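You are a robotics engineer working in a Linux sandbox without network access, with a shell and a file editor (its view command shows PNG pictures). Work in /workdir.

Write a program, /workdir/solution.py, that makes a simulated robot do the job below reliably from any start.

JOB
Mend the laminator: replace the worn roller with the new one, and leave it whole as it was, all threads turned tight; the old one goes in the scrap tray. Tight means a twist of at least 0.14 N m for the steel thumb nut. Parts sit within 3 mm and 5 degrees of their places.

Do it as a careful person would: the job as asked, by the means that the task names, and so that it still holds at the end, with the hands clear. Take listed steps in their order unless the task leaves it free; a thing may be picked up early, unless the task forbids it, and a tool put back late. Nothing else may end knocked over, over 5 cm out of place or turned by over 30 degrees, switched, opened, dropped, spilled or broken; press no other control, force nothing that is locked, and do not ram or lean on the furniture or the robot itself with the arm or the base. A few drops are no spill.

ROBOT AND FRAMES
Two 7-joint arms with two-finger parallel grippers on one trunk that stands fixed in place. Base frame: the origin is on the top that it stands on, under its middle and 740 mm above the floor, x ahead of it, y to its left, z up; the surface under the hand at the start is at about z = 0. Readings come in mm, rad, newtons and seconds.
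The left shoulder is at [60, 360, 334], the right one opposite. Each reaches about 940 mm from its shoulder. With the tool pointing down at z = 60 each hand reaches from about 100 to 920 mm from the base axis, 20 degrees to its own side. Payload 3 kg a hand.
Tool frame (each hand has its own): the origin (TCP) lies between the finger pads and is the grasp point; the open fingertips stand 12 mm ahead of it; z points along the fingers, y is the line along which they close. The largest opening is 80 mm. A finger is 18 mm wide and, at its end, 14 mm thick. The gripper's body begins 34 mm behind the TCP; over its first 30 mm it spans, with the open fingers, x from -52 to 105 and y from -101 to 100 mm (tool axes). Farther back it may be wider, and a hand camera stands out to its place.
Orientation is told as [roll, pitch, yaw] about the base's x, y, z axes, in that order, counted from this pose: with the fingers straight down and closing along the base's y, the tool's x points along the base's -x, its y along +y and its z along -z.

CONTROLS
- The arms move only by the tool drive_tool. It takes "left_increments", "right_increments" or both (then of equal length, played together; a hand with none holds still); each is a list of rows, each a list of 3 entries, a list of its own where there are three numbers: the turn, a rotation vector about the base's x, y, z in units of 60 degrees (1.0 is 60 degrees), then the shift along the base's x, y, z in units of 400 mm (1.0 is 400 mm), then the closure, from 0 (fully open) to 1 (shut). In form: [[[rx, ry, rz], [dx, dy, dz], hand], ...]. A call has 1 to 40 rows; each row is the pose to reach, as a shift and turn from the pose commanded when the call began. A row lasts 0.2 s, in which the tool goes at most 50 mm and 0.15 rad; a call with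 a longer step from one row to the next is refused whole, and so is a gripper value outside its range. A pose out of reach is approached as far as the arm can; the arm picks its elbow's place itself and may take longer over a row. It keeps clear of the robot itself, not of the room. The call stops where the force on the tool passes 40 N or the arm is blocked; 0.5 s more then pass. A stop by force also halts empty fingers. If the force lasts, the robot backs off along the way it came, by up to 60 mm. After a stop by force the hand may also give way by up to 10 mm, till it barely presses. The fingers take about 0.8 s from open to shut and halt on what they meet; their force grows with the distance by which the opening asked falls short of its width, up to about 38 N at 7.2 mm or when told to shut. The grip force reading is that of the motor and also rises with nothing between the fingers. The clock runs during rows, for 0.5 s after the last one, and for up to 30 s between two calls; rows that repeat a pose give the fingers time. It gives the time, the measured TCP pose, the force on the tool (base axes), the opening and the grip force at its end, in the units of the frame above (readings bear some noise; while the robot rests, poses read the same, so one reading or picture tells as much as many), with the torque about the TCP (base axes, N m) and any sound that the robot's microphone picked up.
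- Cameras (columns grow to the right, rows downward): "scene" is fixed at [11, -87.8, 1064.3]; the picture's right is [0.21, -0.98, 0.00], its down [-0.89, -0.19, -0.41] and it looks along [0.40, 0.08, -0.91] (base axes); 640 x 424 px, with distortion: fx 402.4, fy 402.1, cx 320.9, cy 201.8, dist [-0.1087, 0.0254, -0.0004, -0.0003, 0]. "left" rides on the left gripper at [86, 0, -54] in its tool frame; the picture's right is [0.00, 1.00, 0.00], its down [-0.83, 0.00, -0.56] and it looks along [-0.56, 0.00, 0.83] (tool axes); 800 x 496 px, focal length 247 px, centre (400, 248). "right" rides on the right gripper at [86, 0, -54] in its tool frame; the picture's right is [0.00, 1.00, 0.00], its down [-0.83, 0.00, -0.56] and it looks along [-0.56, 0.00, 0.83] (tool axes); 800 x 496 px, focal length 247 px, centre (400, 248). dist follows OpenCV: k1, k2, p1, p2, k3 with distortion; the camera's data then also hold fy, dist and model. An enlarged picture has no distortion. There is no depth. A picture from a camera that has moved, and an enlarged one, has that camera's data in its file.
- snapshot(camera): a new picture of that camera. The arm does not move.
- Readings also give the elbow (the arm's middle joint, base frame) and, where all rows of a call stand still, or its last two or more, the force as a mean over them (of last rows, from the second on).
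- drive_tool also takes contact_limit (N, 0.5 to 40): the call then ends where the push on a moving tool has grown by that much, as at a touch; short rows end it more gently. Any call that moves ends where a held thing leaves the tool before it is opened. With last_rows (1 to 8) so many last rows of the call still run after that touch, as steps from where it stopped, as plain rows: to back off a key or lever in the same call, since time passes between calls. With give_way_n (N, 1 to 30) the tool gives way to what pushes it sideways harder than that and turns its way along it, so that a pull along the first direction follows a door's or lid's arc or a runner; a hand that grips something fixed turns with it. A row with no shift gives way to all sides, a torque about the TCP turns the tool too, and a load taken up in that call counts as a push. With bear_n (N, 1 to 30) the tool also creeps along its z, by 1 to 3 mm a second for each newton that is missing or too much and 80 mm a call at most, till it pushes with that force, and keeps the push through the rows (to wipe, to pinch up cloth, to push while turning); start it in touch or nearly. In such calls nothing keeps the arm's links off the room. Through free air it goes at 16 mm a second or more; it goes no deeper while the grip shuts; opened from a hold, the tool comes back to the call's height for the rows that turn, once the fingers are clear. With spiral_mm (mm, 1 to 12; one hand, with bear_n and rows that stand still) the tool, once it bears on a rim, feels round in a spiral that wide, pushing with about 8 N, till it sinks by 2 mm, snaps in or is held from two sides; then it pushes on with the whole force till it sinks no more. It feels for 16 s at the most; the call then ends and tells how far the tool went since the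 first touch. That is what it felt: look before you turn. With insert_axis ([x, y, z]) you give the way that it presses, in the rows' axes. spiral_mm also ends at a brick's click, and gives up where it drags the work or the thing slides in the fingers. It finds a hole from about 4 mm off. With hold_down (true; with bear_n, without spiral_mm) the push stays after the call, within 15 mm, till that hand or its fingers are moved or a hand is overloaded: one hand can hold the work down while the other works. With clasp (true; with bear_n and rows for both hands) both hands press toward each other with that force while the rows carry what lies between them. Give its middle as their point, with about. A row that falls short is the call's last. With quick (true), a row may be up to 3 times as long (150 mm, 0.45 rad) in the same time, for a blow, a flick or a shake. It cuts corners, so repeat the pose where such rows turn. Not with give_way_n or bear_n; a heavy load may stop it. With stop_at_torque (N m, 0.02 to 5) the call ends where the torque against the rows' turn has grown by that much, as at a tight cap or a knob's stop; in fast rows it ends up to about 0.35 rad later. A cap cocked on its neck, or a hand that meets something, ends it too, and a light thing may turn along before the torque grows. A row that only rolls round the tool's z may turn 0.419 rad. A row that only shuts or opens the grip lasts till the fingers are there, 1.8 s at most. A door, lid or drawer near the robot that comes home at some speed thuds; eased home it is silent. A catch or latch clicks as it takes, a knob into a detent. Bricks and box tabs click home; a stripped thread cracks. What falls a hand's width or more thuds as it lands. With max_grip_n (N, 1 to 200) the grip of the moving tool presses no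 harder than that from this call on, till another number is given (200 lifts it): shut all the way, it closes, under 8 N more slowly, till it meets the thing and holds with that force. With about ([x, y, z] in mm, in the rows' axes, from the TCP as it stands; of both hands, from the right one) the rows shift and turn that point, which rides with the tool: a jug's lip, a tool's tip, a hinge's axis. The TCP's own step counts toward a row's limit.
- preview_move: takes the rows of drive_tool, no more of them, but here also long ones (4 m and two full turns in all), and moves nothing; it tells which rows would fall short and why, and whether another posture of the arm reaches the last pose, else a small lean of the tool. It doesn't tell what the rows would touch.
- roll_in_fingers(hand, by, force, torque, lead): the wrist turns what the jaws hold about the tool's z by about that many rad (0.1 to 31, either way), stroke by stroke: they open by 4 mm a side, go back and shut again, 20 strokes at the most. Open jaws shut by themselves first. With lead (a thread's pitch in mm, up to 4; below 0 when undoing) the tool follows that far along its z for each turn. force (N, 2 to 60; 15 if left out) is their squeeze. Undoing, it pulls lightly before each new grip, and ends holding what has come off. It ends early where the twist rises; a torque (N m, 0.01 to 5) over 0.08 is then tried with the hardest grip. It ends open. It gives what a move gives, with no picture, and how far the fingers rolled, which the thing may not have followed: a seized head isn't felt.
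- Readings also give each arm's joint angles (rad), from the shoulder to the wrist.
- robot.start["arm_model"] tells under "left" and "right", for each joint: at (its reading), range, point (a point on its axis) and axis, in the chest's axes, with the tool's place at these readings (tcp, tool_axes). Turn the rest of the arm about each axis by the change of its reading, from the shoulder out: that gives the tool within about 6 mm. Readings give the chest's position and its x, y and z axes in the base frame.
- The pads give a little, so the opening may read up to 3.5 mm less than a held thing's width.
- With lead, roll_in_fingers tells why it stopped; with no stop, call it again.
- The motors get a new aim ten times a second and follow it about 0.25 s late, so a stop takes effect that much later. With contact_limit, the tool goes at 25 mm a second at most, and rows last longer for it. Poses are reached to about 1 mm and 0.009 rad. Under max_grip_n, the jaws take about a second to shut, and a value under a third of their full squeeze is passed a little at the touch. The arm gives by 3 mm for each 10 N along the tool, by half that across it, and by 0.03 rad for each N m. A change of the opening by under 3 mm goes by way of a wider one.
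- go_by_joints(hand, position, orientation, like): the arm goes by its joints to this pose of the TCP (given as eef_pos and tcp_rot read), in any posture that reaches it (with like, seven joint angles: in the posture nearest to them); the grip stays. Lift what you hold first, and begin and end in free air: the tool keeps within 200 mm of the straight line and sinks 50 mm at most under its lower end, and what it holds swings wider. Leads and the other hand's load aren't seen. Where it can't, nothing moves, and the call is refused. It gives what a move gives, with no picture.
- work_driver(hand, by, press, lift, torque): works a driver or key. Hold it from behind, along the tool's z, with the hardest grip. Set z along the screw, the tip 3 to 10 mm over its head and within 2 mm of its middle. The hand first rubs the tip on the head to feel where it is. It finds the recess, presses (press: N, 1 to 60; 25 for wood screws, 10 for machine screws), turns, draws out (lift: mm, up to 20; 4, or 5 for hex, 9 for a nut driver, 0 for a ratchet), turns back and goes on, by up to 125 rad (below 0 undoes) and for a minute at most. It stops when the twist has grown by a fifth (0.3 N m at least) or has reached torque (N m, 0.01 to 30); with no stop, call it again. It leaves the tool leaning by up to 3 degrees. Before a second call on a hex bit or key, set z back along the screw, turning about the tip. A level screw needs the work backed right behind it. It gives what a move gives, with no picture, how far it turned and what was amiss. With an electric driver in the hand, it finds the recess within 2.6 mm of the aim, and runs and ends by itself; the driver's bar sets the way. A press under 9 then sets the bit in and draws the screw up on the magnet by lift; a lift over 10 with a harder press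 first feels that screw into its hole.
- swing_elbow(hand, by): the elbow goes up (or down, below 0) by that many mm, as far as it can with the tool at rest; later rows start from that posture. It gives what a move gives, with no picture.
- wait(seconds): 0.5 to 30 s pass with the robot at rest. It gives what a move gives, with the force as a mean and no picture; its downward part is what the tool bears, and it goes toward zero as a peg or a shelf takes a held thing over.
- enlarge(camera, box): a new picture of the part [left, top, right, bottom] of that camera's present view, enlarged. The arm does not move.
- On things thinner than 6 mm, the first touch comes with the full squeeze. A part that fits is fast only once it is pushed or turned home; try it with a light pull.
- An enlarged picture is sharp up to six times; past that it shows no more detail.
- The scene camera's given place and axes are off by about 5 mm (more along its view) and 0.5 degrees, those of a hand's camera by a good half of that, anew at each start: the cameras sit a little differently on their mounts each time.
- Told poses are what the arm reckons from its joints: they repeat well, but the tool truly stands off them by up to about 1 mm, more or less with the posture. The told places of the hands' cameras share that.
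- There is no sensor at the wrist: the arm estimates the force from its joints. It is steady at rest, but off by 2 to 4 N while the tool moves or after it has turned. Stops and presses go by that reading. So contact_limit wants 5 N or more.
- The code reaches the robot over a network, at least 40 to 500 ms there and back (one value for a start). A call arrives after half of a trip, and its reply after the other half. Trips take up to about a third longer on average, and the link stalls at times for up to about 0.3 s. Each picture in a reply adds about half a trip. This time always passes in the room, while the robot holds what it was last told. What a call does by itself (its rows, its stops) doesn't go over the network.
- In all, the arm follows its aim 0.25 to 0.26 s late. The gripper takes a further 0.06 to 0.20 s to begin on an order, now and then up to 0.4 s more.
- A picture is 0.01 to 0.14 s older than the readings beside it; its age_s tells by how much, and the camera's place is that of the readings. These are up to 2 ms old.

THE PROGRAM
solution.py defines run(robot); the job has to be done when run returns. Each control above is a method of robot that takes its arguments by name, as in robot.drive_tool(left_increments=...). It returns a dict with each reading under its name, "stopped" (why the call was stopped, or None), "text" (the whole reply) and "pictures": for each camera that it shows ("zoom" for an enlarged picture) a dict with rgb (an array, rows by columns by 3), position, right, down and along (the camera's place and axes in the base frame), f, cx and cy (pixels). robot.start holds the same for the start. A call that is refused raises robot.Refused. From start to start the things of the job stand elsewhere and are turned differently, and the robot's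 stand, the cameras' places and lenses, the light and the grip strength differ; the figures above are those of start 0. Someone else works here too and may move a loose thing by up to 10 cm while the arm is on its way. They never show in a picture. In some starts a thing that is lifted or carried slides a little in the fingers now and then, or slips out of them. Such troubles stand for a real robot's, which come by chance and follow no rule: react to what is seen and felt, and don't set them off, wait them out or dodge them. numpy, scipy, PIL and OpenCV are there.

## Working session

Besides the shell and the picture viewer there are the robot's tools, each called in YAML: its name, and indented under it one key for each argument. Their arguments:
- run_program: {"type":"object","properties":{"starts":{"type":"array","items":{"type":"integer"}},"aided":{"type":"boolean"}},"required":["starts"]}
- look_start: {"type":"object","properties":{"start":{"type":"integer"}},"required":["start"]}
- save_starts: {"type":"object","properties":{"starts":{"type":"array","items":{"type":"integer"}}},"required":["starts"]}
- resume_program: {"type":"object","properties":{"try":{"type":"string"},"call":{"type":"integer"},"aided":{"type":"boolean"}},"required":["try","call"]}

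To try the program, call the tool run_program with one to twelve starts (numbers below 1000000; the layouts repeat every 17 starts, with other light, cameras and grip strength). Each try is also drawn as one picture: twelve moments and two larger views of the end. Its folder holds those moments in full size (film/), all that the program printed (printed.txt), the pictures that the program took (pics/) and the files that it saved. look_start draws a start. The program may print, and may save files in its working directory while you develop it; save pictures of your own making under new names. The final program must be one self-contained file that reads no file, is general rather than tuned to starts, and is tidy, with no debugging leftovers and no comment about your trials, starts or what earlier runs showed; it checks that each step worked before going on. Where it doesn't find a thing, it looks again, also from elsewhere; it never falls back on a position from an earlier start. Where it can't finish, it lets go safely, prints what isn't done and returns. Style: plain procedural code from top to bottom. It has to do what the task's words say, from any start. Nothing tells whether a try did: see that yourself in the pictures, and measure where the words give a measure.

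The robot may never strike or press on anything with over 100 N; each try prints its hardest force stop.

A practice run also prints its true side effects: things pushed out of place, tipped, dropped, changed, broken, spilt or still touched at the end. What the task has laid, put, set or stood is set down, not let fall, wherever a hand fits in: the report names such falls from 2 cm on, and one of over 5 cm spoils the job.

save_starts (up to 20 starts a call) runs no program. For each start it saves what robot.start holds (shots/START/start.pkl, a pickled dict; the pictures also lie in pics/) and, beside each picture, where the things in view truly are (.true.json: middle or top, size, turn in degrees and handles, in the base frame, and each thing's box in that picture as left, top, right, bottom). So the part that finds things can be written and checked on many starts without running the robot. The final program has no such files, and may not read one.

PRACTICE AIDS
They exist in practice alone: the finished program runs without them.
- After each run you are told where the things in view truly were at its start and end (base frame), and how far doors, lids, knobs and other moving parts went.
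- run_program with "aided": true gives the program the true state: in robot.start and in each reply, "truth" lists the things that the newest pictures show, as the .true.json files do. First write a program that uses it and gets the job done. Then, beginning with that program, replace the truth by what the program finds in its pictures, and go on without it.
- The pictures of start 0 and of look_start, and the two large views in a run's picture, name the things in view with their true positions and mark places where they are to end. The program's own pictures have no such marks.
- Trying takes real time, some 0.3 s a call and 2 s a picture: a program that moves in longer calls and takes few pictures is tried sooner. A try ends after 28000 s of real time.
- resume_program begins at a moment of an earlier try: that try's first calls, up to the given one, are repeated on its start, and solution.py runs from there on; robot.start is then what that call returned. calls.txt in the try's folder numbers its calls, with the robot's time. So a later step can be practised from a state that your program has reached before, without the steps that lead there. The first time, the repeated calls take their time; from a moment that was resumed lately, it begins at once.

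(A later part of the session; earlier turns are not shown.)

View /workdir/m.png

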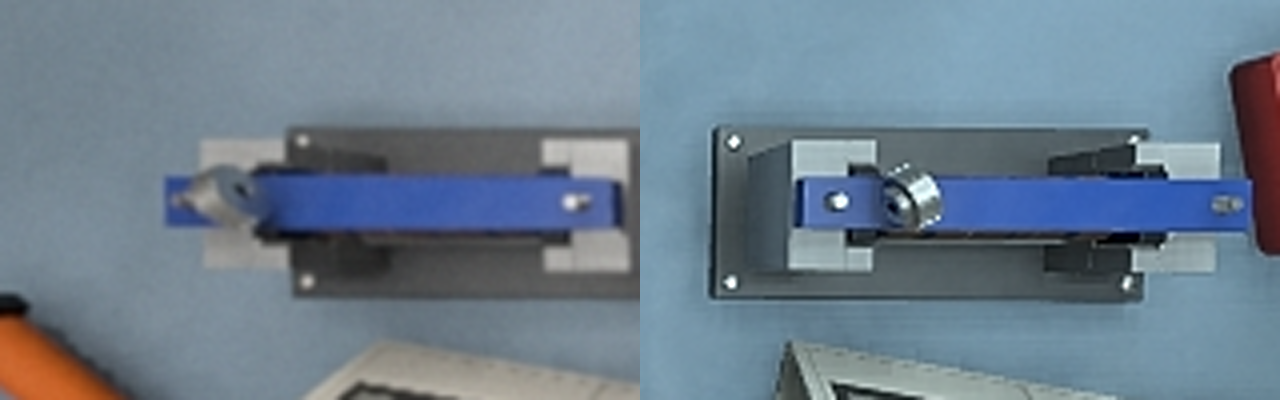

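```bash
cd /workdir; ls; wc -l src/*.py; cat build.sh; cat src/arm.py
```

```text
build.sh
e1.py
e2.py
e3.py
e4.py
e5.py
hops.pkl
kin.py
lay.py
lib0.py
m.png
m0.py
mk.py
mont.py
nutset.py
o11.txt
old
pics
runs
shots
solution.py
src
start0
sub.py
t1.py
t10.py
t11.py
t12.py
t13.py
t14.py
t15.py
t16.py
t17.py
t18.py
t19.py
t2.py
t20.py
t21.py
t22.py
t23.py
t24.py
t25.py
t26.py
t27.py
t28.py
t29.py
t3.py
t30.py
t31.py
t32.py
t33.py
t34.py
t35.py
t36.py
t4.py
t40.py
t41.py
t42.py
t43.py
t44.py
t45.py
t5.py
t6.py
t7.py
t8.py
t9.py
tl.py
v
  137 src/arm.py
   82 src/dbg.py
  191 src/move.py
  228 src/see.py
  320 src/survey.py
  555 src/task.py
 1513 total
#!/bin/sh
# dev build with debug helpers
cd /workdir && cat src/arm.py src/move.py src/see.py src/survey.py src/task.py src/dbg.py > solution.py && python3 -c "import solution"
from itertools import chain, product

import cv2
import numpy as np
from scipy import ndimage
from scipy.optimize import least_squares
from scipy.sparse import csr_matrix
from scipy.sparse.csgraph import dijkstra
from scipy.spatial import cKDTree
from scipy.spatial.distance import cdist
from scipy.spatial.transform import Rotation as Rot

HANDS = ('left', 'right')
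UP = np.array([0.0, 0.0, 1.0])
DOWN = np.diag([-1.0, 1.0, -1.0])
RNG = np.random.default_rng(1)

# The arm's links (mm); balls that cover the forearm [share of its length, shift to the side, radius], and balls
# that cover the hand [x, y, z, radius] in its tool frame.
UPPER = np.array([82.5, 0.0, 316.0])
FORE = np.array([-82.5, 0.0, 384.0])
HAND = np.array([-88.0, 0.0, 207.0])
ARM_BALLS = np.array([[0, 0, 75], [0.25, 0, 65], [0.5, 20, 60], [0.75, 75, 52], [1, 80, 60], [1, 0, 62]])
HAND_BALLS = np.array([[0, 0, -240, 48], [0, 0, -180, 50], [0, 0, -120, 50], [-20, 0, -64, 32], [-42, 0, -52, 12],
                       [45, 0, -64, 30], [84, 0, -58, 24], [0, 36, -64, 33], [0, -36, -64, 33], [0, 76, -62, 32],
                       [0, -76, -62, 32], [0, 74, -88, 31], [0, -74, -88, 31], [0, 46, -6, 18], [0, -46, -6, 18]], float)
JOINT_WEIGHT = np.array([1, 1, 1, 1, 0.8, 0.8, 0.4])

# The map of the bench: cells of CELL mm, rows along x and columns along y. Loose things are about LOW mm high.
CELL, LOW = 8.0, 32.0
MAP_X, MAP_Y = np.meshgrid(np.arange(-120, 900, CELL), np.arange(-1000, 900, CELL), indexing='ij')
MAP = np.stack([MAP_X, MAP_Y, 0 * MAP_X], -1)

# All that is known so far: the arms' state, the map and where the things are.
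S = {}


class Trouble(Exception):
    """A step did not work."""


# ---------------------------------------------------------------- geometry and the arms

def rot_y(a):
    c, s, o = np.cos(a), np.sin(a), np.zeros_like(a, float)
    return np.moveaxis(np.array([[c, o, s], [o, o + 1, o], [-s, o, c]]), (0, 1), (-2, -1))


def rot_z(a):
    c, s, o = np.cos(a), np.sin(a), np.zeros_like(a, float)
    return np.moveaxis(np.array([[c, -s, o], [s, c, o], [o, o, o + 1]]), (0, 1), (-2, -1))


def turn(vector):
    return Rot.from_rotvec(vector).as_matrix()


def turn_of(R):
    return Rot.from_matrix(R).as_rotvec()


def norm(v):
    return np.linalg.norm(v, axis=-1)


def heading(v):
    return np.arctan2(v[1], v[0])


def level(R):
    return rot_z(heading(R[:, 0]))


def tool_axes(yaw, lean=0.0, tilt=0.0):
    """The tool pointing down, its camera on the side opposite to yaw and raised by lean, and tilted sideways."""
    return rot_z(yaw) @ turn([tilt, 0, 0]) @ DOWN @ rot_y(lean)


def gap_to_segment(points, a, b):
    t = np.clip(((points - a) * (b - a)).sum(-1) / (((b - a) ** 2).sum(-1) + 1e-9), 0, 1)
    return norm(points - a - t[..., None] * (b - a))


def note(reply):
    """Keep the arms' readings from a reply."""
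    for hand in HANDS:
        if hand + '_eef_pos' in reply:
            S[hand].update(p=np.array(reply[hand + '_eef_pos'], float), q=np.array(reply[hand + '_joint angles'], float),
                           R=Rot.from_euler('xyz', reply[hand + '_tcp_rot']).as_matrix() @ DOWN,
                           width=reply[hand + '_width'],
                           force=np.array(reply.get(hand + '_mean force', reply[hand + '_ft_force']), float))
    return reply


def read_arms(start):
    for hand, model in start['arm_model'].items():
        side = np.sign(model['axis'][0][2])
        S[hand] = dict(shoulder=np.add(start['chest position'], model['point'][0]), range=np.array(model['range']).T,
                       signs=np.array([side, 1, side, 1, side, 1, side]), closure=0.0, holds=None,
                       mount=np.zeros(6), bench_tones=np.zeros(3, np.float32))
    note(start)


def forward(hand, q):
    """TCP, tool axes, elbow, wrist and the side to which the forearm bulges, for joint angles q."""
    a = np.moveaxis(q * S[hand]['signs'], -1, 0)
    R3 = rot_z(a[0]) @ rot_y(a[1]) @ rot_z(a[2])
    R4 = R3 @ rot_y(a[3])
    R6 = R4 @ rot_z(a[4]) @ rot_y(a[5])
    elbow = S[hand]['shoulder'] + R3 @ UPPER
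    wrist = elbow + R4 @ FORE
    return wrist + R6 @ HAND, R6 @ rot_z(a[6]), elbow, wrist, R6[..., 1] * S[hand]['signs'][0]


def postures(hand, p, R, n=800):
    """Joint angles that reach a pose (or n poses), tried at n angles of the last joint."""
    arm = S[hand]
    a7 = np.linspace(*arm['range'][:, 6], n) * arm['signs'][6]
    swivel, flip = np.resize([1, 1, -1, -1], n), np.resize([1, -1], n)
    R6 = R @ rot_z(-a7)
    d = p - R6 @ HAND - arm['shoulder']
    lu, lf = norm(UPPER), norm(FORE)
    with np.errstate(invalid='ignore'):
        a4 = (np.arccos((norm(d) ** 2 - lu ** 2 - lf ** 2) / (2 * lu * lf))
              + np.arcsin(UPPER[0] / lu) - np.arcsin(FORE[0] / lf))
        v = rot_y(-a4) @ UPPER + FORE
        dx, dz = (d * R6[:, :, 0]).sum(1), (d * R6[:, :, 2]).sum(1)
        a6 = np.arctan2(-dx, dz) + swivel * np.arccos(v[:, 2] / np.hypot(dx, dz))
    R5 = R6 @ rot_y(-a6)
    e = np.einsum('nij,ni->nj', R5, d) * np.sign(v[:, :1])
    a5 = -np.arctan2(e[:, 1], e[:, 0])
    R3 = R5 @ rot_z(-a5) @ rot_y(-a4)
    a1 = np.arctan2(flip * R3[:, 1, 2], flip * R3[:, 0, 2])
    a2 = flip * np.arccos(np.clip(R3[:, 2, 2], -1, 1))
    a3 = np.arctan2(flip * R3[:, 2, 1], -flip * R3[:, 2, 0])
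    q = np.stack([a1, a2, a3, a4, a5, (a6 + 2) % (2 * np.pi) - 2, a7], 1) * arm['signs']
    return q[((q > arm['range'][0]) & (q < arm['range'][1])).all(1)]
```

```bash
cd /workdir; cat src/move.py
```

```text
# ---------------------------------------------------------------- planning and moving

def distances(heights):
    """From heights over the map, the distance to the nearest obstacle everywhere above it."""
    return CELL * ndimage.distance_transform_edt((np.arange(0, 800, CELL) > heights[..., None]) | (heights[..., None] == 0))


def read_map(values, points):
    cells = np.moveaxis(points - MAP[0, 0], -1, 0)[:values.ndim] / CELL
    return ndimage.map_coordinates(values, cells, order=1, mode='nearest')


def balls(hand, q):
    """Middles and radii of balls that cover the arm, its hand and its load, from the elbow on."""
    p, R, elbow, wrist, side = forward(hand, q)
    own = HAND_BALLS if S[hand]['holds'] is None else np.r_[HAND_BALLS, S[hand]['load']]
    forearm = elbow[:, None] + ARM_BALLS[:, :2] @ np.stack([wrist - elbow, side], 1)
    middles = np.concatenate([forearm, p[:, None] + own[:, :3] @ R.transpose(0, 2, 1)], 1)
    return middles, np.r_[ARM_BALLS[:, 2], own[:, 3]]


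def stand(hand, q):
    """Rods (two ends and a radius) that cover an arm's column and shoulder, with the margin that the robot keeps."""
    shoulder, axle = S[hand]['shoulder'], 65 * rot_z(q[:, 0] * S[hand]['signs'][0])[:, None, :, 1]
    return [(shoulder * [1, 1, 0], shoulder - 100 * UP, 97), (shoulder - axle, shoulder + axle, 66)]


def robot_gap(hand, q, middles, radii):
    """Least distance from these balls to the robot's stand, its camera post and the other arm."""
    other = HANDS[hand == 'left']
    theirs, their_radii = balls(other, S[other]['q'][None])
    rods = stand(hand, q) + stand(other, S[other]['q'][None])
    rods += [(S[other]['shoulder'], theirs[0, 0], 80), (0 * UP, np.array([-20, 0, 1000.0]), 30)]
    fixed = np.min([gap_to_segment(middles[:, 2:], a, b) - r for a, b, r in rods], 0) - radii[2:]
    moving = (cdist(middles.reshape(-1, 3), theirs[0]) - their_radii).min(1).reshape(len(q), len(radii)) - radii - 10
    return np.minimum(fixed.min(1), moving.min(1))


def clearance(hand, q):
    middles, radii = balls(hand, q)
    room = np.minimum(read_map(S['room'], middles), middles[..., 2] - LOW) - radii
    return np.minimum(room.min(1), robot_gap(hand, q, middles, radii))


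def awkwardness(hand, q):
    """A cost for postures near a joint's end or the robot itself, twisted, or with a low or wide elbow."""
    arm = S[hand]
    spare = np.minimum(q - arm['range'][0], arm['range'][1] - q)
    middles, radii = balls(hand, q)
    elbow = middles[:, 0]
    return (np.maximum(0, 1 - spare / [0.5, 0.4, 0.5, 0.25, 0.4, 0.3, 0.6]) ** 2 @ [4, 4, 4, 30, 4, 4, 6]
            + (np.maximum(0, 50 - robot_gap(hand, q, middles, radii)) / 25) ** 2 + 0.3 * q[:, 2] ** 2 + 0.4 * q[:, 4] ** 2
            + (np.maximum(0, 560 - elbow[:, 2]) / 80) ** 2
            + (np.maximum(0, np.abs(elbow[:, 1]) - abs(arm['shoulder'][1]) - 100) / 50) ** 2)


def straight_is_clear(hand, qa, qb):
    """Whether all joints can go evenly from qa to qb, with the tool near a straight line and about upright."""
    q = np.linspace(qa, qb, 9 + int(np.abs(qb - qa).max() / 0.05))
    p, R = forward(hand, q)[:2]
    gap = clearance(hand, q)
    return (gap.min() > min(22, gap[0], gap[-1]) - 2 and R[:, 2, 2].max() < max(-0.88, R[0, 2, 2], R[-1, 2, 2]) + 0.02
            and gap_to_segment(p, p[0], p[-1]).max() < 80 and p[:, 2].min() > min(p[0, 2], p[-1, 2]) - 20)


def roomy(hand, q):
    """Which postures may be passed on the way: clear of everything, and with the tool about upright."""
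    return (clearance(hand, q) > 24) & (forward(hand, q)[1][:, 2, 2] < -0.88)


def goal_postures(hand, goals):
    """Postures for goals (place, axes, place to go on to or None, cost), with their costs and goal numbers."""
    found = [np.zeros((0, 9))]
    for k, (p, R, onward, extra) in enumerate(goals):
        if extra > 60:
            continue
        q = postures(hand, p, R, 400)
        q = q[(q[:, 3] < 2.89) & (clearance(hand, q) > 4)]
        cost = awkwardness(hand, q) + extra
        if onward is not None:
            then = postures(hand, onward, R, 400)
            step = cdist(q * JOINT_WEIGHT, then * JOINT_WEIGHT, 'sqeuclidean')
            gap = (read_map(S['room'], balls(hand, then)[0][:, :len(ARM_BALLS)]) - ARM_BALLS[:, 2]).min(1)
            cost += (8 * step + awkwardness(hand, then) + (np.maximum(0, 35 - gap) / 5) ** 2).min(1, initial=np.inf)
        found.append(np.c_[q, cost, np.full(len(q), k)][cost < min(60, cost.min(initial=60) + 6)])
    found = np.concatenate(found)
    return found[:, :7], found[:, 7], found[:, 8].astype(int)


def least_cost(hand, goals):
    return goal_postures(hand, goals)[1].min(initial=np.inf)


def find_way(hand, ends, end_costs):
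    """The cheapest clear chain of postures from the present one to one of the ends, and that end's number."""
    places = np.r_[S[hand]['p'][None], forward(hand, ends)[0]]
    n = 30000
    p = RNG.uniform(places.min(0) - [130, 160, 0], places.max(0) + [160, 160, 90], (n, 3))
    q = postures(hand, p, turn(RNG.normal(0, 0.14, (n, 3))) @ tool_axes(RNG.uniform(-np.pi, np.pi, n)), n)
    q = q[(q[:, 3] < 2.85) & (clearance(hand, q) > 24)]
    q = q[awkwardness(hand, q) < 9]
    ways_out = S[hand]['q'] + RNG.uniform(0, 0.3, (1000, 1)) * (q[RNG.integers(len(q), size=1000)] - S[hand]['q']) if len(q) else q
    nodes = np.r_[S[hand]['q'][None], ends, q, ways_out[roomy(hand, ways_out)][:150]]
    toll = 1 + 0.2 * np.minimum(awkwardness(hand, nodes), 9)
    near = cKDTree(nodes[len(ends):] * JOINT_WEIGHT).query(nodes * JOINT_WEIGHT, min(24, len(nodes) - len(ends)))[1] + len(ends)
    links = np.r_[np.c_[np.repeat(np.arange(len(nodes)), near.size // len(nodes)), near.ravel()],
                  np.c_[np.zeros(len(ends), int), 1 + np.arange(len(ends))]]
    a, b = np.unique(np.sort(links, 1), axis=0).T
    places = forward(hand, nodes)[0]
    length = 0.1 + norm((nodes[a] - nodes[b]) * JOINT_WEIGHT) * (toll[a] + toll[b]) / 2 + norm(places[a] - places[b]) / 300
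    usable, tried = np.ones(len(a), bool), set()
    for _ in range(600):
        graph = csr_matrix((length[usable], (a[usable], b[usable])), (len(nodes),) * 2)
        far, before = dijkstra(graph, directed=False, indices=0, return_predecessors=True)
        total = 0.5 * far[1:len(ends) + 1] + end_costs
        if not np.isfinite(total.min()):
            break
        path = [1 + total.argmin()]
        while path[0]:
            path.insert(0, before[path[0]])
        clear = True
        for i, j in {(min(pair), max(pair)) for pair in zip(path, path[1:])} - tried:
            tried.add((i, j))
            if not straight_is_clear(hand, nodes[i], nodes[j]):
                usable[(a == i) & (b == j)] = clear = False
        if clear:
            return list(nodes[path[1:]]), path[-1] - 1
    return [], None


def hops_along(hand, path):
    """Cut the path's needless corners, draw the others in, then divide it into short hops."""
    corners = [S[hand]['q']]
    while path:
        k = next((k for k in range(len(path) - 1, 0, -1) if straight_is_clear(hand, corners[-1], path[k])), 0)
        corners, path = corners + [path[k]], path[k + 1:]
    for share in (0.8, 0.5, 0.5, 0.25, 0.25):
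        for k in range(1, len(corners) - 1):
            a, b = corners[k - 1], corners[k + 1]
            line = np.linspace(a, b, 21)
            q = corners[k] + share * (line[norm((line - corners[k]) * JOINT_WEIGHT).argmin()] - corners[k])
            if roomy(hand, q[None])[0] and straight_is_clear(hand, a, q) and straight_is_clear(hand, q, b):
                corners[k] = q
    return [q for a, b in zip(corners, corners[1:])
            for q in np.linspace(a, b, 2 + int(np.abs((b - a) * JOINT_WEIGHT).max() / 0.55))[1:]]


def travel(robot, hand, goals):
    """Go through free air to the best of several goals; gives the number of the one reached."""
    ends, costs, numbers = goal_postures(hand, goals)
    for _ in range(5 if len(ends) else 0):
        path, end = find_way(hand, ends, costs)
        hops, refusals = hops_along(hand, path), 0
        while hops and refusals < 3:
            p, R = forward(hand, hops[0])[:2]
            try:
                reply = note(robot.go_by_joints(hand=hand, position=p.tolist(), like=hops[0].tolist(),
                                                orientation=Rot.from_matrix(R @ DOWN).as_euler('xyz').tolist()))
            except robot.Refused:
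                log('REFUSED', hand, S[hand]['q'], hops[0], robot.why)  # DEBUG
                refusals += 1
                hops.insert(0, (S[hand]['q'] + hops[0]) / 2)
                continue
            log('hop', hand, p, hops[0], 'dq %.2f' % np.abs(S[hand]['q'] - hops[0]).max(), reply['stopped'], reply['clock'])  # DEBUG
            if reply['stopped']:
                raise Trouble('the %s arm was stopped on its way: %s' % (hand, reply['stopped']))
            hops.pop(0)
            if not hops:
                return numbers[end]
        if path:
            costs[numbers == numbers[end]] += 10
    raise Trouble('the %s arm found no clear way' % hand)


def glide(robot, hand, p=None, R=None, step=25.0, **options):
    """Go straight to a pose in rows of at most step mm; what is left out stays as it is."""
    arm = S[hand]
    shift = np.zeros(3) if p is None else p - arm['p']
    spin = np.zeros(3) if R is None else turn_of(R @ arm['R'].T)
    n = int(min(40, max(1, np.ceil(norm(shift) / step), np.ceil(norm(spin) / 0.12))))
    rows = [[(spin * k / n / (np.pi / 3)).tolist(), (shift * k / n / 400).tolist(), arm['closure']] for k in range(1, n + 1)]
    reply = note(robot.drive_tool(**{hand + '_increments': rows}, **options))
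    log('glide', hand, p, '->', arm['p'], 'F', arm['force'], 'w', arm['width'], arm['q'], options, reply['stopped'], [v for k, v in reply.items() if 'reach' in k], reply['clock'])  # DEBUG
    return reply


def jaws(robot, hand, width, **options):
    S[hand]['closure'] = float(np.clip(1 - width / 80, 0, 1))
    return glide(robot, hand, **options)
```

```bash
cd /workdir; cat src/see.py
```

```text
# ---------------------------------------------------------------- seeing

def disc(radius, z, n=48):
    a = np.linspace(0, 2 * np.pi, n, endpoint=False)
    return np.c_[radius * np.cos(a), radius * np.sin(a), np.full(n, z)]


def block(length, width, height, bevel):
    corners = np.array([[x, y, z] for x in (-1, 1) for y in (-1, 1) for z in (-1, 1)])
    return np.concatenate([corners * (np.divide([length, width, height], 2) - bevel * (1 - face)) for face in np.eye(3)])


def nut_parts(quarters):
    head, collar = np.r_[disc(15.1, -2.9), disc(15.2, 7.9), disc(14.7, 8.5)], np.r_[disc(9, -8.5), disc(9, -2.9)]
    parts = [(head, ANY), (disc(15, 8.4), ANY), (disc(4.1, 8.2), DARK),
             (collar, ANY), (disc(15, -2.8), ANY), (disc(8.8, -8.4), ANY), (disc(4.1, -8.2), DARK)]
    return [(corners @ rot_y(quarters * np.pi / 2), tint) for corners, tint in parts]


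def roller_parts(tint):
    rubber = np.r_[disc(17, -59.5, 36), disc(17, 59.5, 36)][:, [2, 0, 1]]
    return [(rubber, tint)] + [(block(14, 38, 38, 1) + [x, 0, 0], DARK) for x in (-75, 75)]


# A picture's tones are the logarithms of red / green, blue / green and brightness, less those of the bench.
# A kind of thing has a size, a patch of telling tones to search for, and convex parts (corners, and the tint that
# is stronger inside than outside, or None for any edge) whose outlines give its exact pose. Its plain grip is a
# shift towards the camera, a height over its middle and a lean; other_grips add a tilt and serve in cramped places.
# It goes into its seat from entry mm above, pressed with press N. NUTS are a nut upright, on its rim and on its head.
BLUE, YELLOW, RED, DARK, ANY = np.array([[0, 1, 0], [0.3, -1, 0], [1, 0, 0], [0, 0, -1], [0, 0, 0]], float)
NUT = dict(size=(30, 30, 17), patch=(28, 28), tones=lambda r, b, v: (b - r < -0.11) & (np.abs(r) < 0.35) & (v > -0.9),
           parts=nut_parts(0), quarters=0, turns=12, opening=48, widths=(26, 32), entry=9, press=6,
           grip=(0, 6.5, 0, 0), other_grips=[(0, 8, lean, 0) for lean in (-0.55, -0.25, 0.15, 0.3, 0.6, 0.85)])
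NUTS = (NUT,
        dict(NUT, size=(17, 30, 30), parts=nut_parts(1), quarters=1, turns=1, widths=(13, 34), grip=(8.5, 2.5, -0.6, 0),
             other_grips=[(0, 2.5, lean, 0) for lean in (-0.55, -0.25, 0, 0.3, 0.6, 0.85)]),
        dict(NUT, parts=nut_parts(2), quarters=2, grip=(2.5, 8.5, -0.6, 0),
             other_grips=[(0, 8, lean, 0) for lean in (-0.25, 0, 0.3, 0.6, 0.85)]))
BAR = dict(size=(226, 26, 14), patch=(226, 28), tones=lambda r, b, v: (b > 0.18) & (b - r > 0.15),
           parts=[(block(226, 26, 14, 1), BLUE)] + [(disc(5, 7, 32) + [x, 0, 0], -BLUE) for x in (-98, 98)],
           turns=2, opening=48, widths=(22.7, 28.7), entry=31, press=8, grip=(10, 7.4, 0, 0),
           other_grips=[(shift, 9, lean, 0) for shift in (-102, -70, -35, 0, 35, 70, 102)
                        for lean in (-0.4, 0, 0.35, 0.9 if shift < -60 else 0.62)])
ROLLER = dict(size=(164, 38, 38), patch=(122, 34), tones=lambda r, b, v: (r > 0.5) & (b < -0.3 - 0.3 * r),
              parts=roller_parts(YELLOW), turns=2, opening=50, widths=(30.3, 36.3), entry=37, press=10, grip=(0, 3, 0.14, 0),
              other_grips=[(shift, 7 if tilt or lean > 0.3 else 3, lean, tilt) for shift in (-48, -24, 0, 24, 48)
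                           for lean in (-0.3, 0.14, 0.7 if shift < -40 else 0.48) for tilt in (-0.28, 0, 0.28)])
WORN = dict(ROLLER, tones=lambda r, b, v: (r > 0.2) & (r < 0.6) & (b < -0.2) & (b > -0.55), parts=roller_parts(ANY))
TRAY = dict(size=(230, 120, 35), patch=(230, 120), tones=lambda r, b, v: (r > 0.45) & (b > -0.3 - 0.15 * r),
            parts=[(block(230, 120, 35, 3), RED)], turns=2)
MACHINE = dict(BAR, size=(250, 100, 14), patch=(160, 28), parts=BAR['parts'][:1] + [
    (corners + [x, 0, 15.5], tint) for corners, tint in NUT['parts'] for x in (-98, 98)])
LEAFLET = [(np.array([[x, y, z] for x, z in ((0, 0), (153, 265)) for y in (-210, 210)], float), ANY)]
FRAME_BOXES = [(0, (268, 104, 10)), (0, (134, 34, 57))] + [
    (side * x, size) for x, size in ((89.5, (46, 68, 90)), (98, (8, 8, 121))) for side in (-1, 1)]
NUT_TOPS = np.array([[98, 0, 24], [-98, 0, 24]], float)
FINGER = np.array([[x, y, z] for x in (-12, 12) for y, z in ((-1.5, 14), (16, 14), (-1.5, -12), (38, -34), (4, -34))])

# A pose's support is the share of its outlines that lie on edges in the picture; over SURE it is beyond doubt.
SURE = 0.74

# How far a pose may well be off, along (mm) and about (rad) the thing's own axes.
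LEVEL = np.array([20, 20, 0.01, 1e-4, 1e-4, 0.2])
FREE = np.array([30, 30, 30, 0.2, 0.3, 0.3])
LOOSE = np.array([5, 3, 4, 0.02, 0.1, 0.05])
PLUMB = np.array([0.4, 0.4, 4, 1e-4, 1e-4, 1e-4])


def as_view(picture, hand, past_load=True):
    """A hand camera's picture as tones, with the camera's corrected place and axes, and what the hand leaves open."""
    arm = S[hand]
    axes = np.array([picture[k] for k in ('right', 'down', 'along')], float).T
    light = np.log(cv2.GaussianBlur(picture['rgb'].astype(np.float32), (0, 0), 0.8) + 10)
    tones = light @ np.array([[1, 0, 1 / 3], [-1, -1, 1 / 3], [0, 1, 1 / 3]], np.float32) - arm['bench_tones']
    view = remounted(dict(eye=np.array(picture['position'], float), axes=axes, f=picture['f'], tones=tones, hand=hand,
                          centre=np.array([picture['cx'], picture['cy']], float)), arm['mount'])
    view['open'] = np.zeros(tones.shape[:2], np.uint8)
    view['open'][3:int(np.clip(project(view, arm['p'] + arm['R'] @ [22, 0, -33])[0][1], 3, len(tones) - 3)), 3:-3] = 1
    covers = [(FINGER + [0, arm['width'] / 2, 0]) * [1, side, 1] for side in (-1, 1)]
    if past_load and arm['holds'] is not None:
        covers += [arm['offset'] + 1.05 * corners @ arm['axes'].T for corners, _ in arm['holds']['kind']['parts']]
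    for corners in covers:
        pixels = project(view, arm['p'] + corners @ arm['R'].T)[0]
        cv2.fillConvexPoly(view['open'], cv2.convexHull(pixels.round().astype(np.int32)), 0)
    return view


def remounted(view, error):
    return dict(view, eye=view['eye'] + view['axes'] @ error[:3], axes=view['axes'] @ turn(error[3:]))


def project(view, points):
    """Pixels of points, and the pixels per mm there."""
    d = (points - view['eye']) @ view['axes']
    scale = view['f'] / np.maximum(d[..., 2], 5)
    return view['centre'] + d[..., :2] * scale[..., None], scale


def in_sight(view, pixels):
    """Inside the picture and not behind the gripper."""
    return ndimage.map_coordinates(view['open'], [pixels[..., 1], pixels[..., 0]], order=0) > 0


def tones_at(view, pixels):
    return cv2.remap(view['tones'], pixels.astype(np.float32), None, cv2.INTER_LINEAR, borderMode=cv2.BORDER_REPLICATE)


def specks(tones):
    """Where small greyish things stand out from the bench round them."""
    levels = (tones * [160, 160, 60] + 128).clip(0, 255).astype(np.uint8)
    around = cv2.medianBlur(levels, 25) - 128.0
    return ((norm(levels - 128.0 - around) > 12) & (np.abs(tones[..., 0]) < 0.35) & (tones[..., 1] - tones[..., 0] < 0.05)
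            & (np.abs(around[..., 1] - around[..., 0]) < 18))


def search(view, kind, z, weights):
    """The best match for a kind of thing whose middle is at height z, over the map's cells that have a weight."""
    grain, half = CELL / 3, np.array(kind['patch']) / 2
    wanted = np.argwhere(weights > 0)
    if not len(wanted):
        return 0.0, None, None
    low, high = np.maximum(wanted.min(0) - int(half[0] / CELL) - 4, 0), wanted.max(0) + int(half[0] / CELL) + 5
    weights = np.kron(weights[low[0]:high[0], low[1]:high[1]], np.ones((3, 3)))
    x, y = (np.indices(weights.shape) - 1) * grain
    points = MAP[low[0], low[1]] + np.stack([x, y, 0 * x + z], -1)
    pixels = project(view, points + kind['size'][2] / 4 * UP)[0]
    tones = tones_at(view, pixels)
    match = specks(tones) if kind is NUTS[1] else kind['tones'](*np.moveaxis(tones, -1, 0))
    match = np.where(in_sight(view, pixels), match, np.float32(0.2))
    side = np.arange(-int((half[0] + 40) / grain), int((half[0] + 40) / grain) + 1) * grain
    around = np.stack(np.meshgrid(side, side, indexing='ij'), -1)
    best = (-1.0, None, None)
    for yaw in np.radians(np.arange(0, 180, 4) if half[0] > half[1] else [0]):
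        out = (np.abs(around @ rot_z(yaw)[:2, :2]) - half).max(-1)
        patch, border = out < 0, (out > 9) & (out < 20)
        score = weights * cv2.filter2D(match, -1, patch / patch.sum() - border / border.sum(), borderType=cv2.BORDER_CONSTANT)
        if score.max() > best[0]:
            spots = points[score > score.max() - 0.003]
            best = (score.max(), spots[len(spots) // 2], rot_z(yaw))
    return best


def outline(view, corners, p, R):
    """Points round the outline of a convex part (in the thing's own axes), their pixels and outward normals."""
    pixels = project(view, p + corners @ R.T)[0]
    ring = cv2.convexHull(pixels.astype(np.float32), returnPoints=False)[:, 0]
    ahead = np.roll(ring, -1)
    normals = (pixels[ahead] - pixels[ring])[:, ::-1] * [1, -1]
    normals *= (np.sign((normals * (pixels[ring] - pixels.mean(0))).sum(1)) / (norm(normals) + 1e-9))[:, None]
    n = 1 + (norm(corners[ahead] - corners[ring]) / 2.5).astype(int)
    side = np.repeat(np.arange(len(n)), n)
    t = ((np.arange(n.sum()) - (n.cumsum() - n)[side] + 0.5) / n[side])[:, None]
    points = (1 - t) * corners[ring[side]] + t * corners[ahead[side]]
    return points, project(view, p + points @ R.T)[0], normals[side]


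def visible_outlines(view, parts, p, R):
    """Points, pixels, normals, tints and weights of the parts' outlines, where no gripper or other part hides them."""
    eye, rows = (view['eye'] - p) @ R, []
    lines = [outline(view, corners, p, R) + (corners.min(0), corners.max(0)) for corners, _ in parts]
    for (points, pixels, normals, low, high), (_, tint) in zip(lines, parts):
        seen = in_sight(view, pixels)
        for _, border, outward, start, end in lines:
            if (end - start).min() > 1 and ((start > high - 0.5) & (eye > start) | (end < low + 0.5) & (eye < end)).any():
                seen &= (pixels @ outward.T - (border * outward).sum(1)).max(1) > 1.5
        rows.append(np.c_[points, pixels, normals, np.tile(np.r_[tint, 1 / np.sqrt(seen.sum() + 1)], (len(seen), 1))][seen])
    return np.split(np.concatenate(rows), [3, 5, 7, 10], 1)


def contrast(view, pixels, across, tints):
    step = tones_at(view, pixels - across) - tones_at(view, pixels + across)
    return np.where(tints.any(-1), (step * tints).sum(-1), norm(step * [2, 2, 1]))


def slide_into_place(view, parts, p, R, reach):
    """The level shift of up to reach mm that lays the outlines best on the picture's edges."""
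    steps = np.linspace(-reach, reach, 25)
    shifts = np.stack(np.meshgrid(steps, steps, [0.0]), -1).reshape(-1, 3)
    points, _, normals, tints, weights = visible_outlines(view, parts, p, R)
    if not len(points):
        return p
    pixels, scale = project(view, p + points @ R.T + shifts[:, None])
    edge = contrast(view, pixels, normals * np.maximum(1.2, scale * reach / 12)[..., None], tints)
    return p + shifts[(np.clip(edge, 0, 0.25) @ weights[:, 0] - 0.002 * norm(shifts)).argmax()]


def fit(view, parts, p, R, slack, reach=8.0):
    """The pose that lays the parts' outlines on the picture's edges, and the share of them that lie on one."""
    start, change, t = slide_into_place(view, parts, p, R, reach), np.zeros(6), np.linspace(-1, 1, 33)
    for span in (4.0, 2.5, 1.5, 1.0, 0.7):
        place, axes = start + R @ change[:3], R @ turn(change[3:])
        points, pixels, normals, tints, _ = visible_outlines(view, parts, place, axes)
        if len(points) < 20:
            return p, R, 0.0
        reaches = span * project(view, place + points @ axes.T)[1][:, None]
        wide, across = np.maximum(reaches, 2.5) * normals, np.maximum(reaches / 10, 1.2) * normals
        edge = contrast(view, pixels[:, None] + t[:, None] * wide[:, None], across[:, None], tints[:, None])
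        best = t[(edge * (1 - 0.4 * t ** 2)).argmax(1)]
        edges, pulls = pixels + best[:, None] * wide, normals / np.maximum(reaches / 5, 0.6)
        crosswise, lengthwise = contrast(view, edges[None], np.array([across, across[:, ::-1] * [1, -1]]), ANY)
        sharp = (edge.max(1) > 0.05 + np.median(edge, 1).clip(0) / 2) & (np.abs(best) < 1) & (lengthwise < 0.8 * crosswise)

        def misses(c):
            return ((project(view, start + R @ c[:3] + points @ (R @ turn(c[3:])).T)[0] - edges) * pulls).sum(1)[sharp]

        change = least_squares(lambda c: np.r_[np.arcsinh(misses(c)), c / slack], change, x_scale=slack, max_nfev=15).x
    return start + R @ change[:3], R @ turn(change[3:]), (np.abs(misses(change)) < 3).sum() / len(points)


def best_fit(view, parts, guesses, slack, reach=8.0):
    return max((fit(view, parts, p, R, slack, reach) for p, R in guesses), key=lambda found: found[2])


def look(robot, hand, past_load=True):
    return as_view(note(robot.snapshot(camera=hand))['pictures'][hand], hand, past_load)


def enlarged(robot, view, p, radius):
    """An enlarged view of a ball round p, or the same view if that would gain little."""
    (pixel, scale), size = project(view, p), np.array(view['open'].shape[::-1])
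    factor = min(6, 3 / scale, size[1] / (2 * radius * scale))
    if factor < 1.5:
        return view
    corner = np.clip(pixel - size / factor / 2, 0, size - size / factor)
    box = np.r_[corner, corner + size / factor].astype(int).tolist()
    return as_view(robot.enlarge(camera=view['hand'], box=box)['pictures']['zoom'], view['hand'])
```

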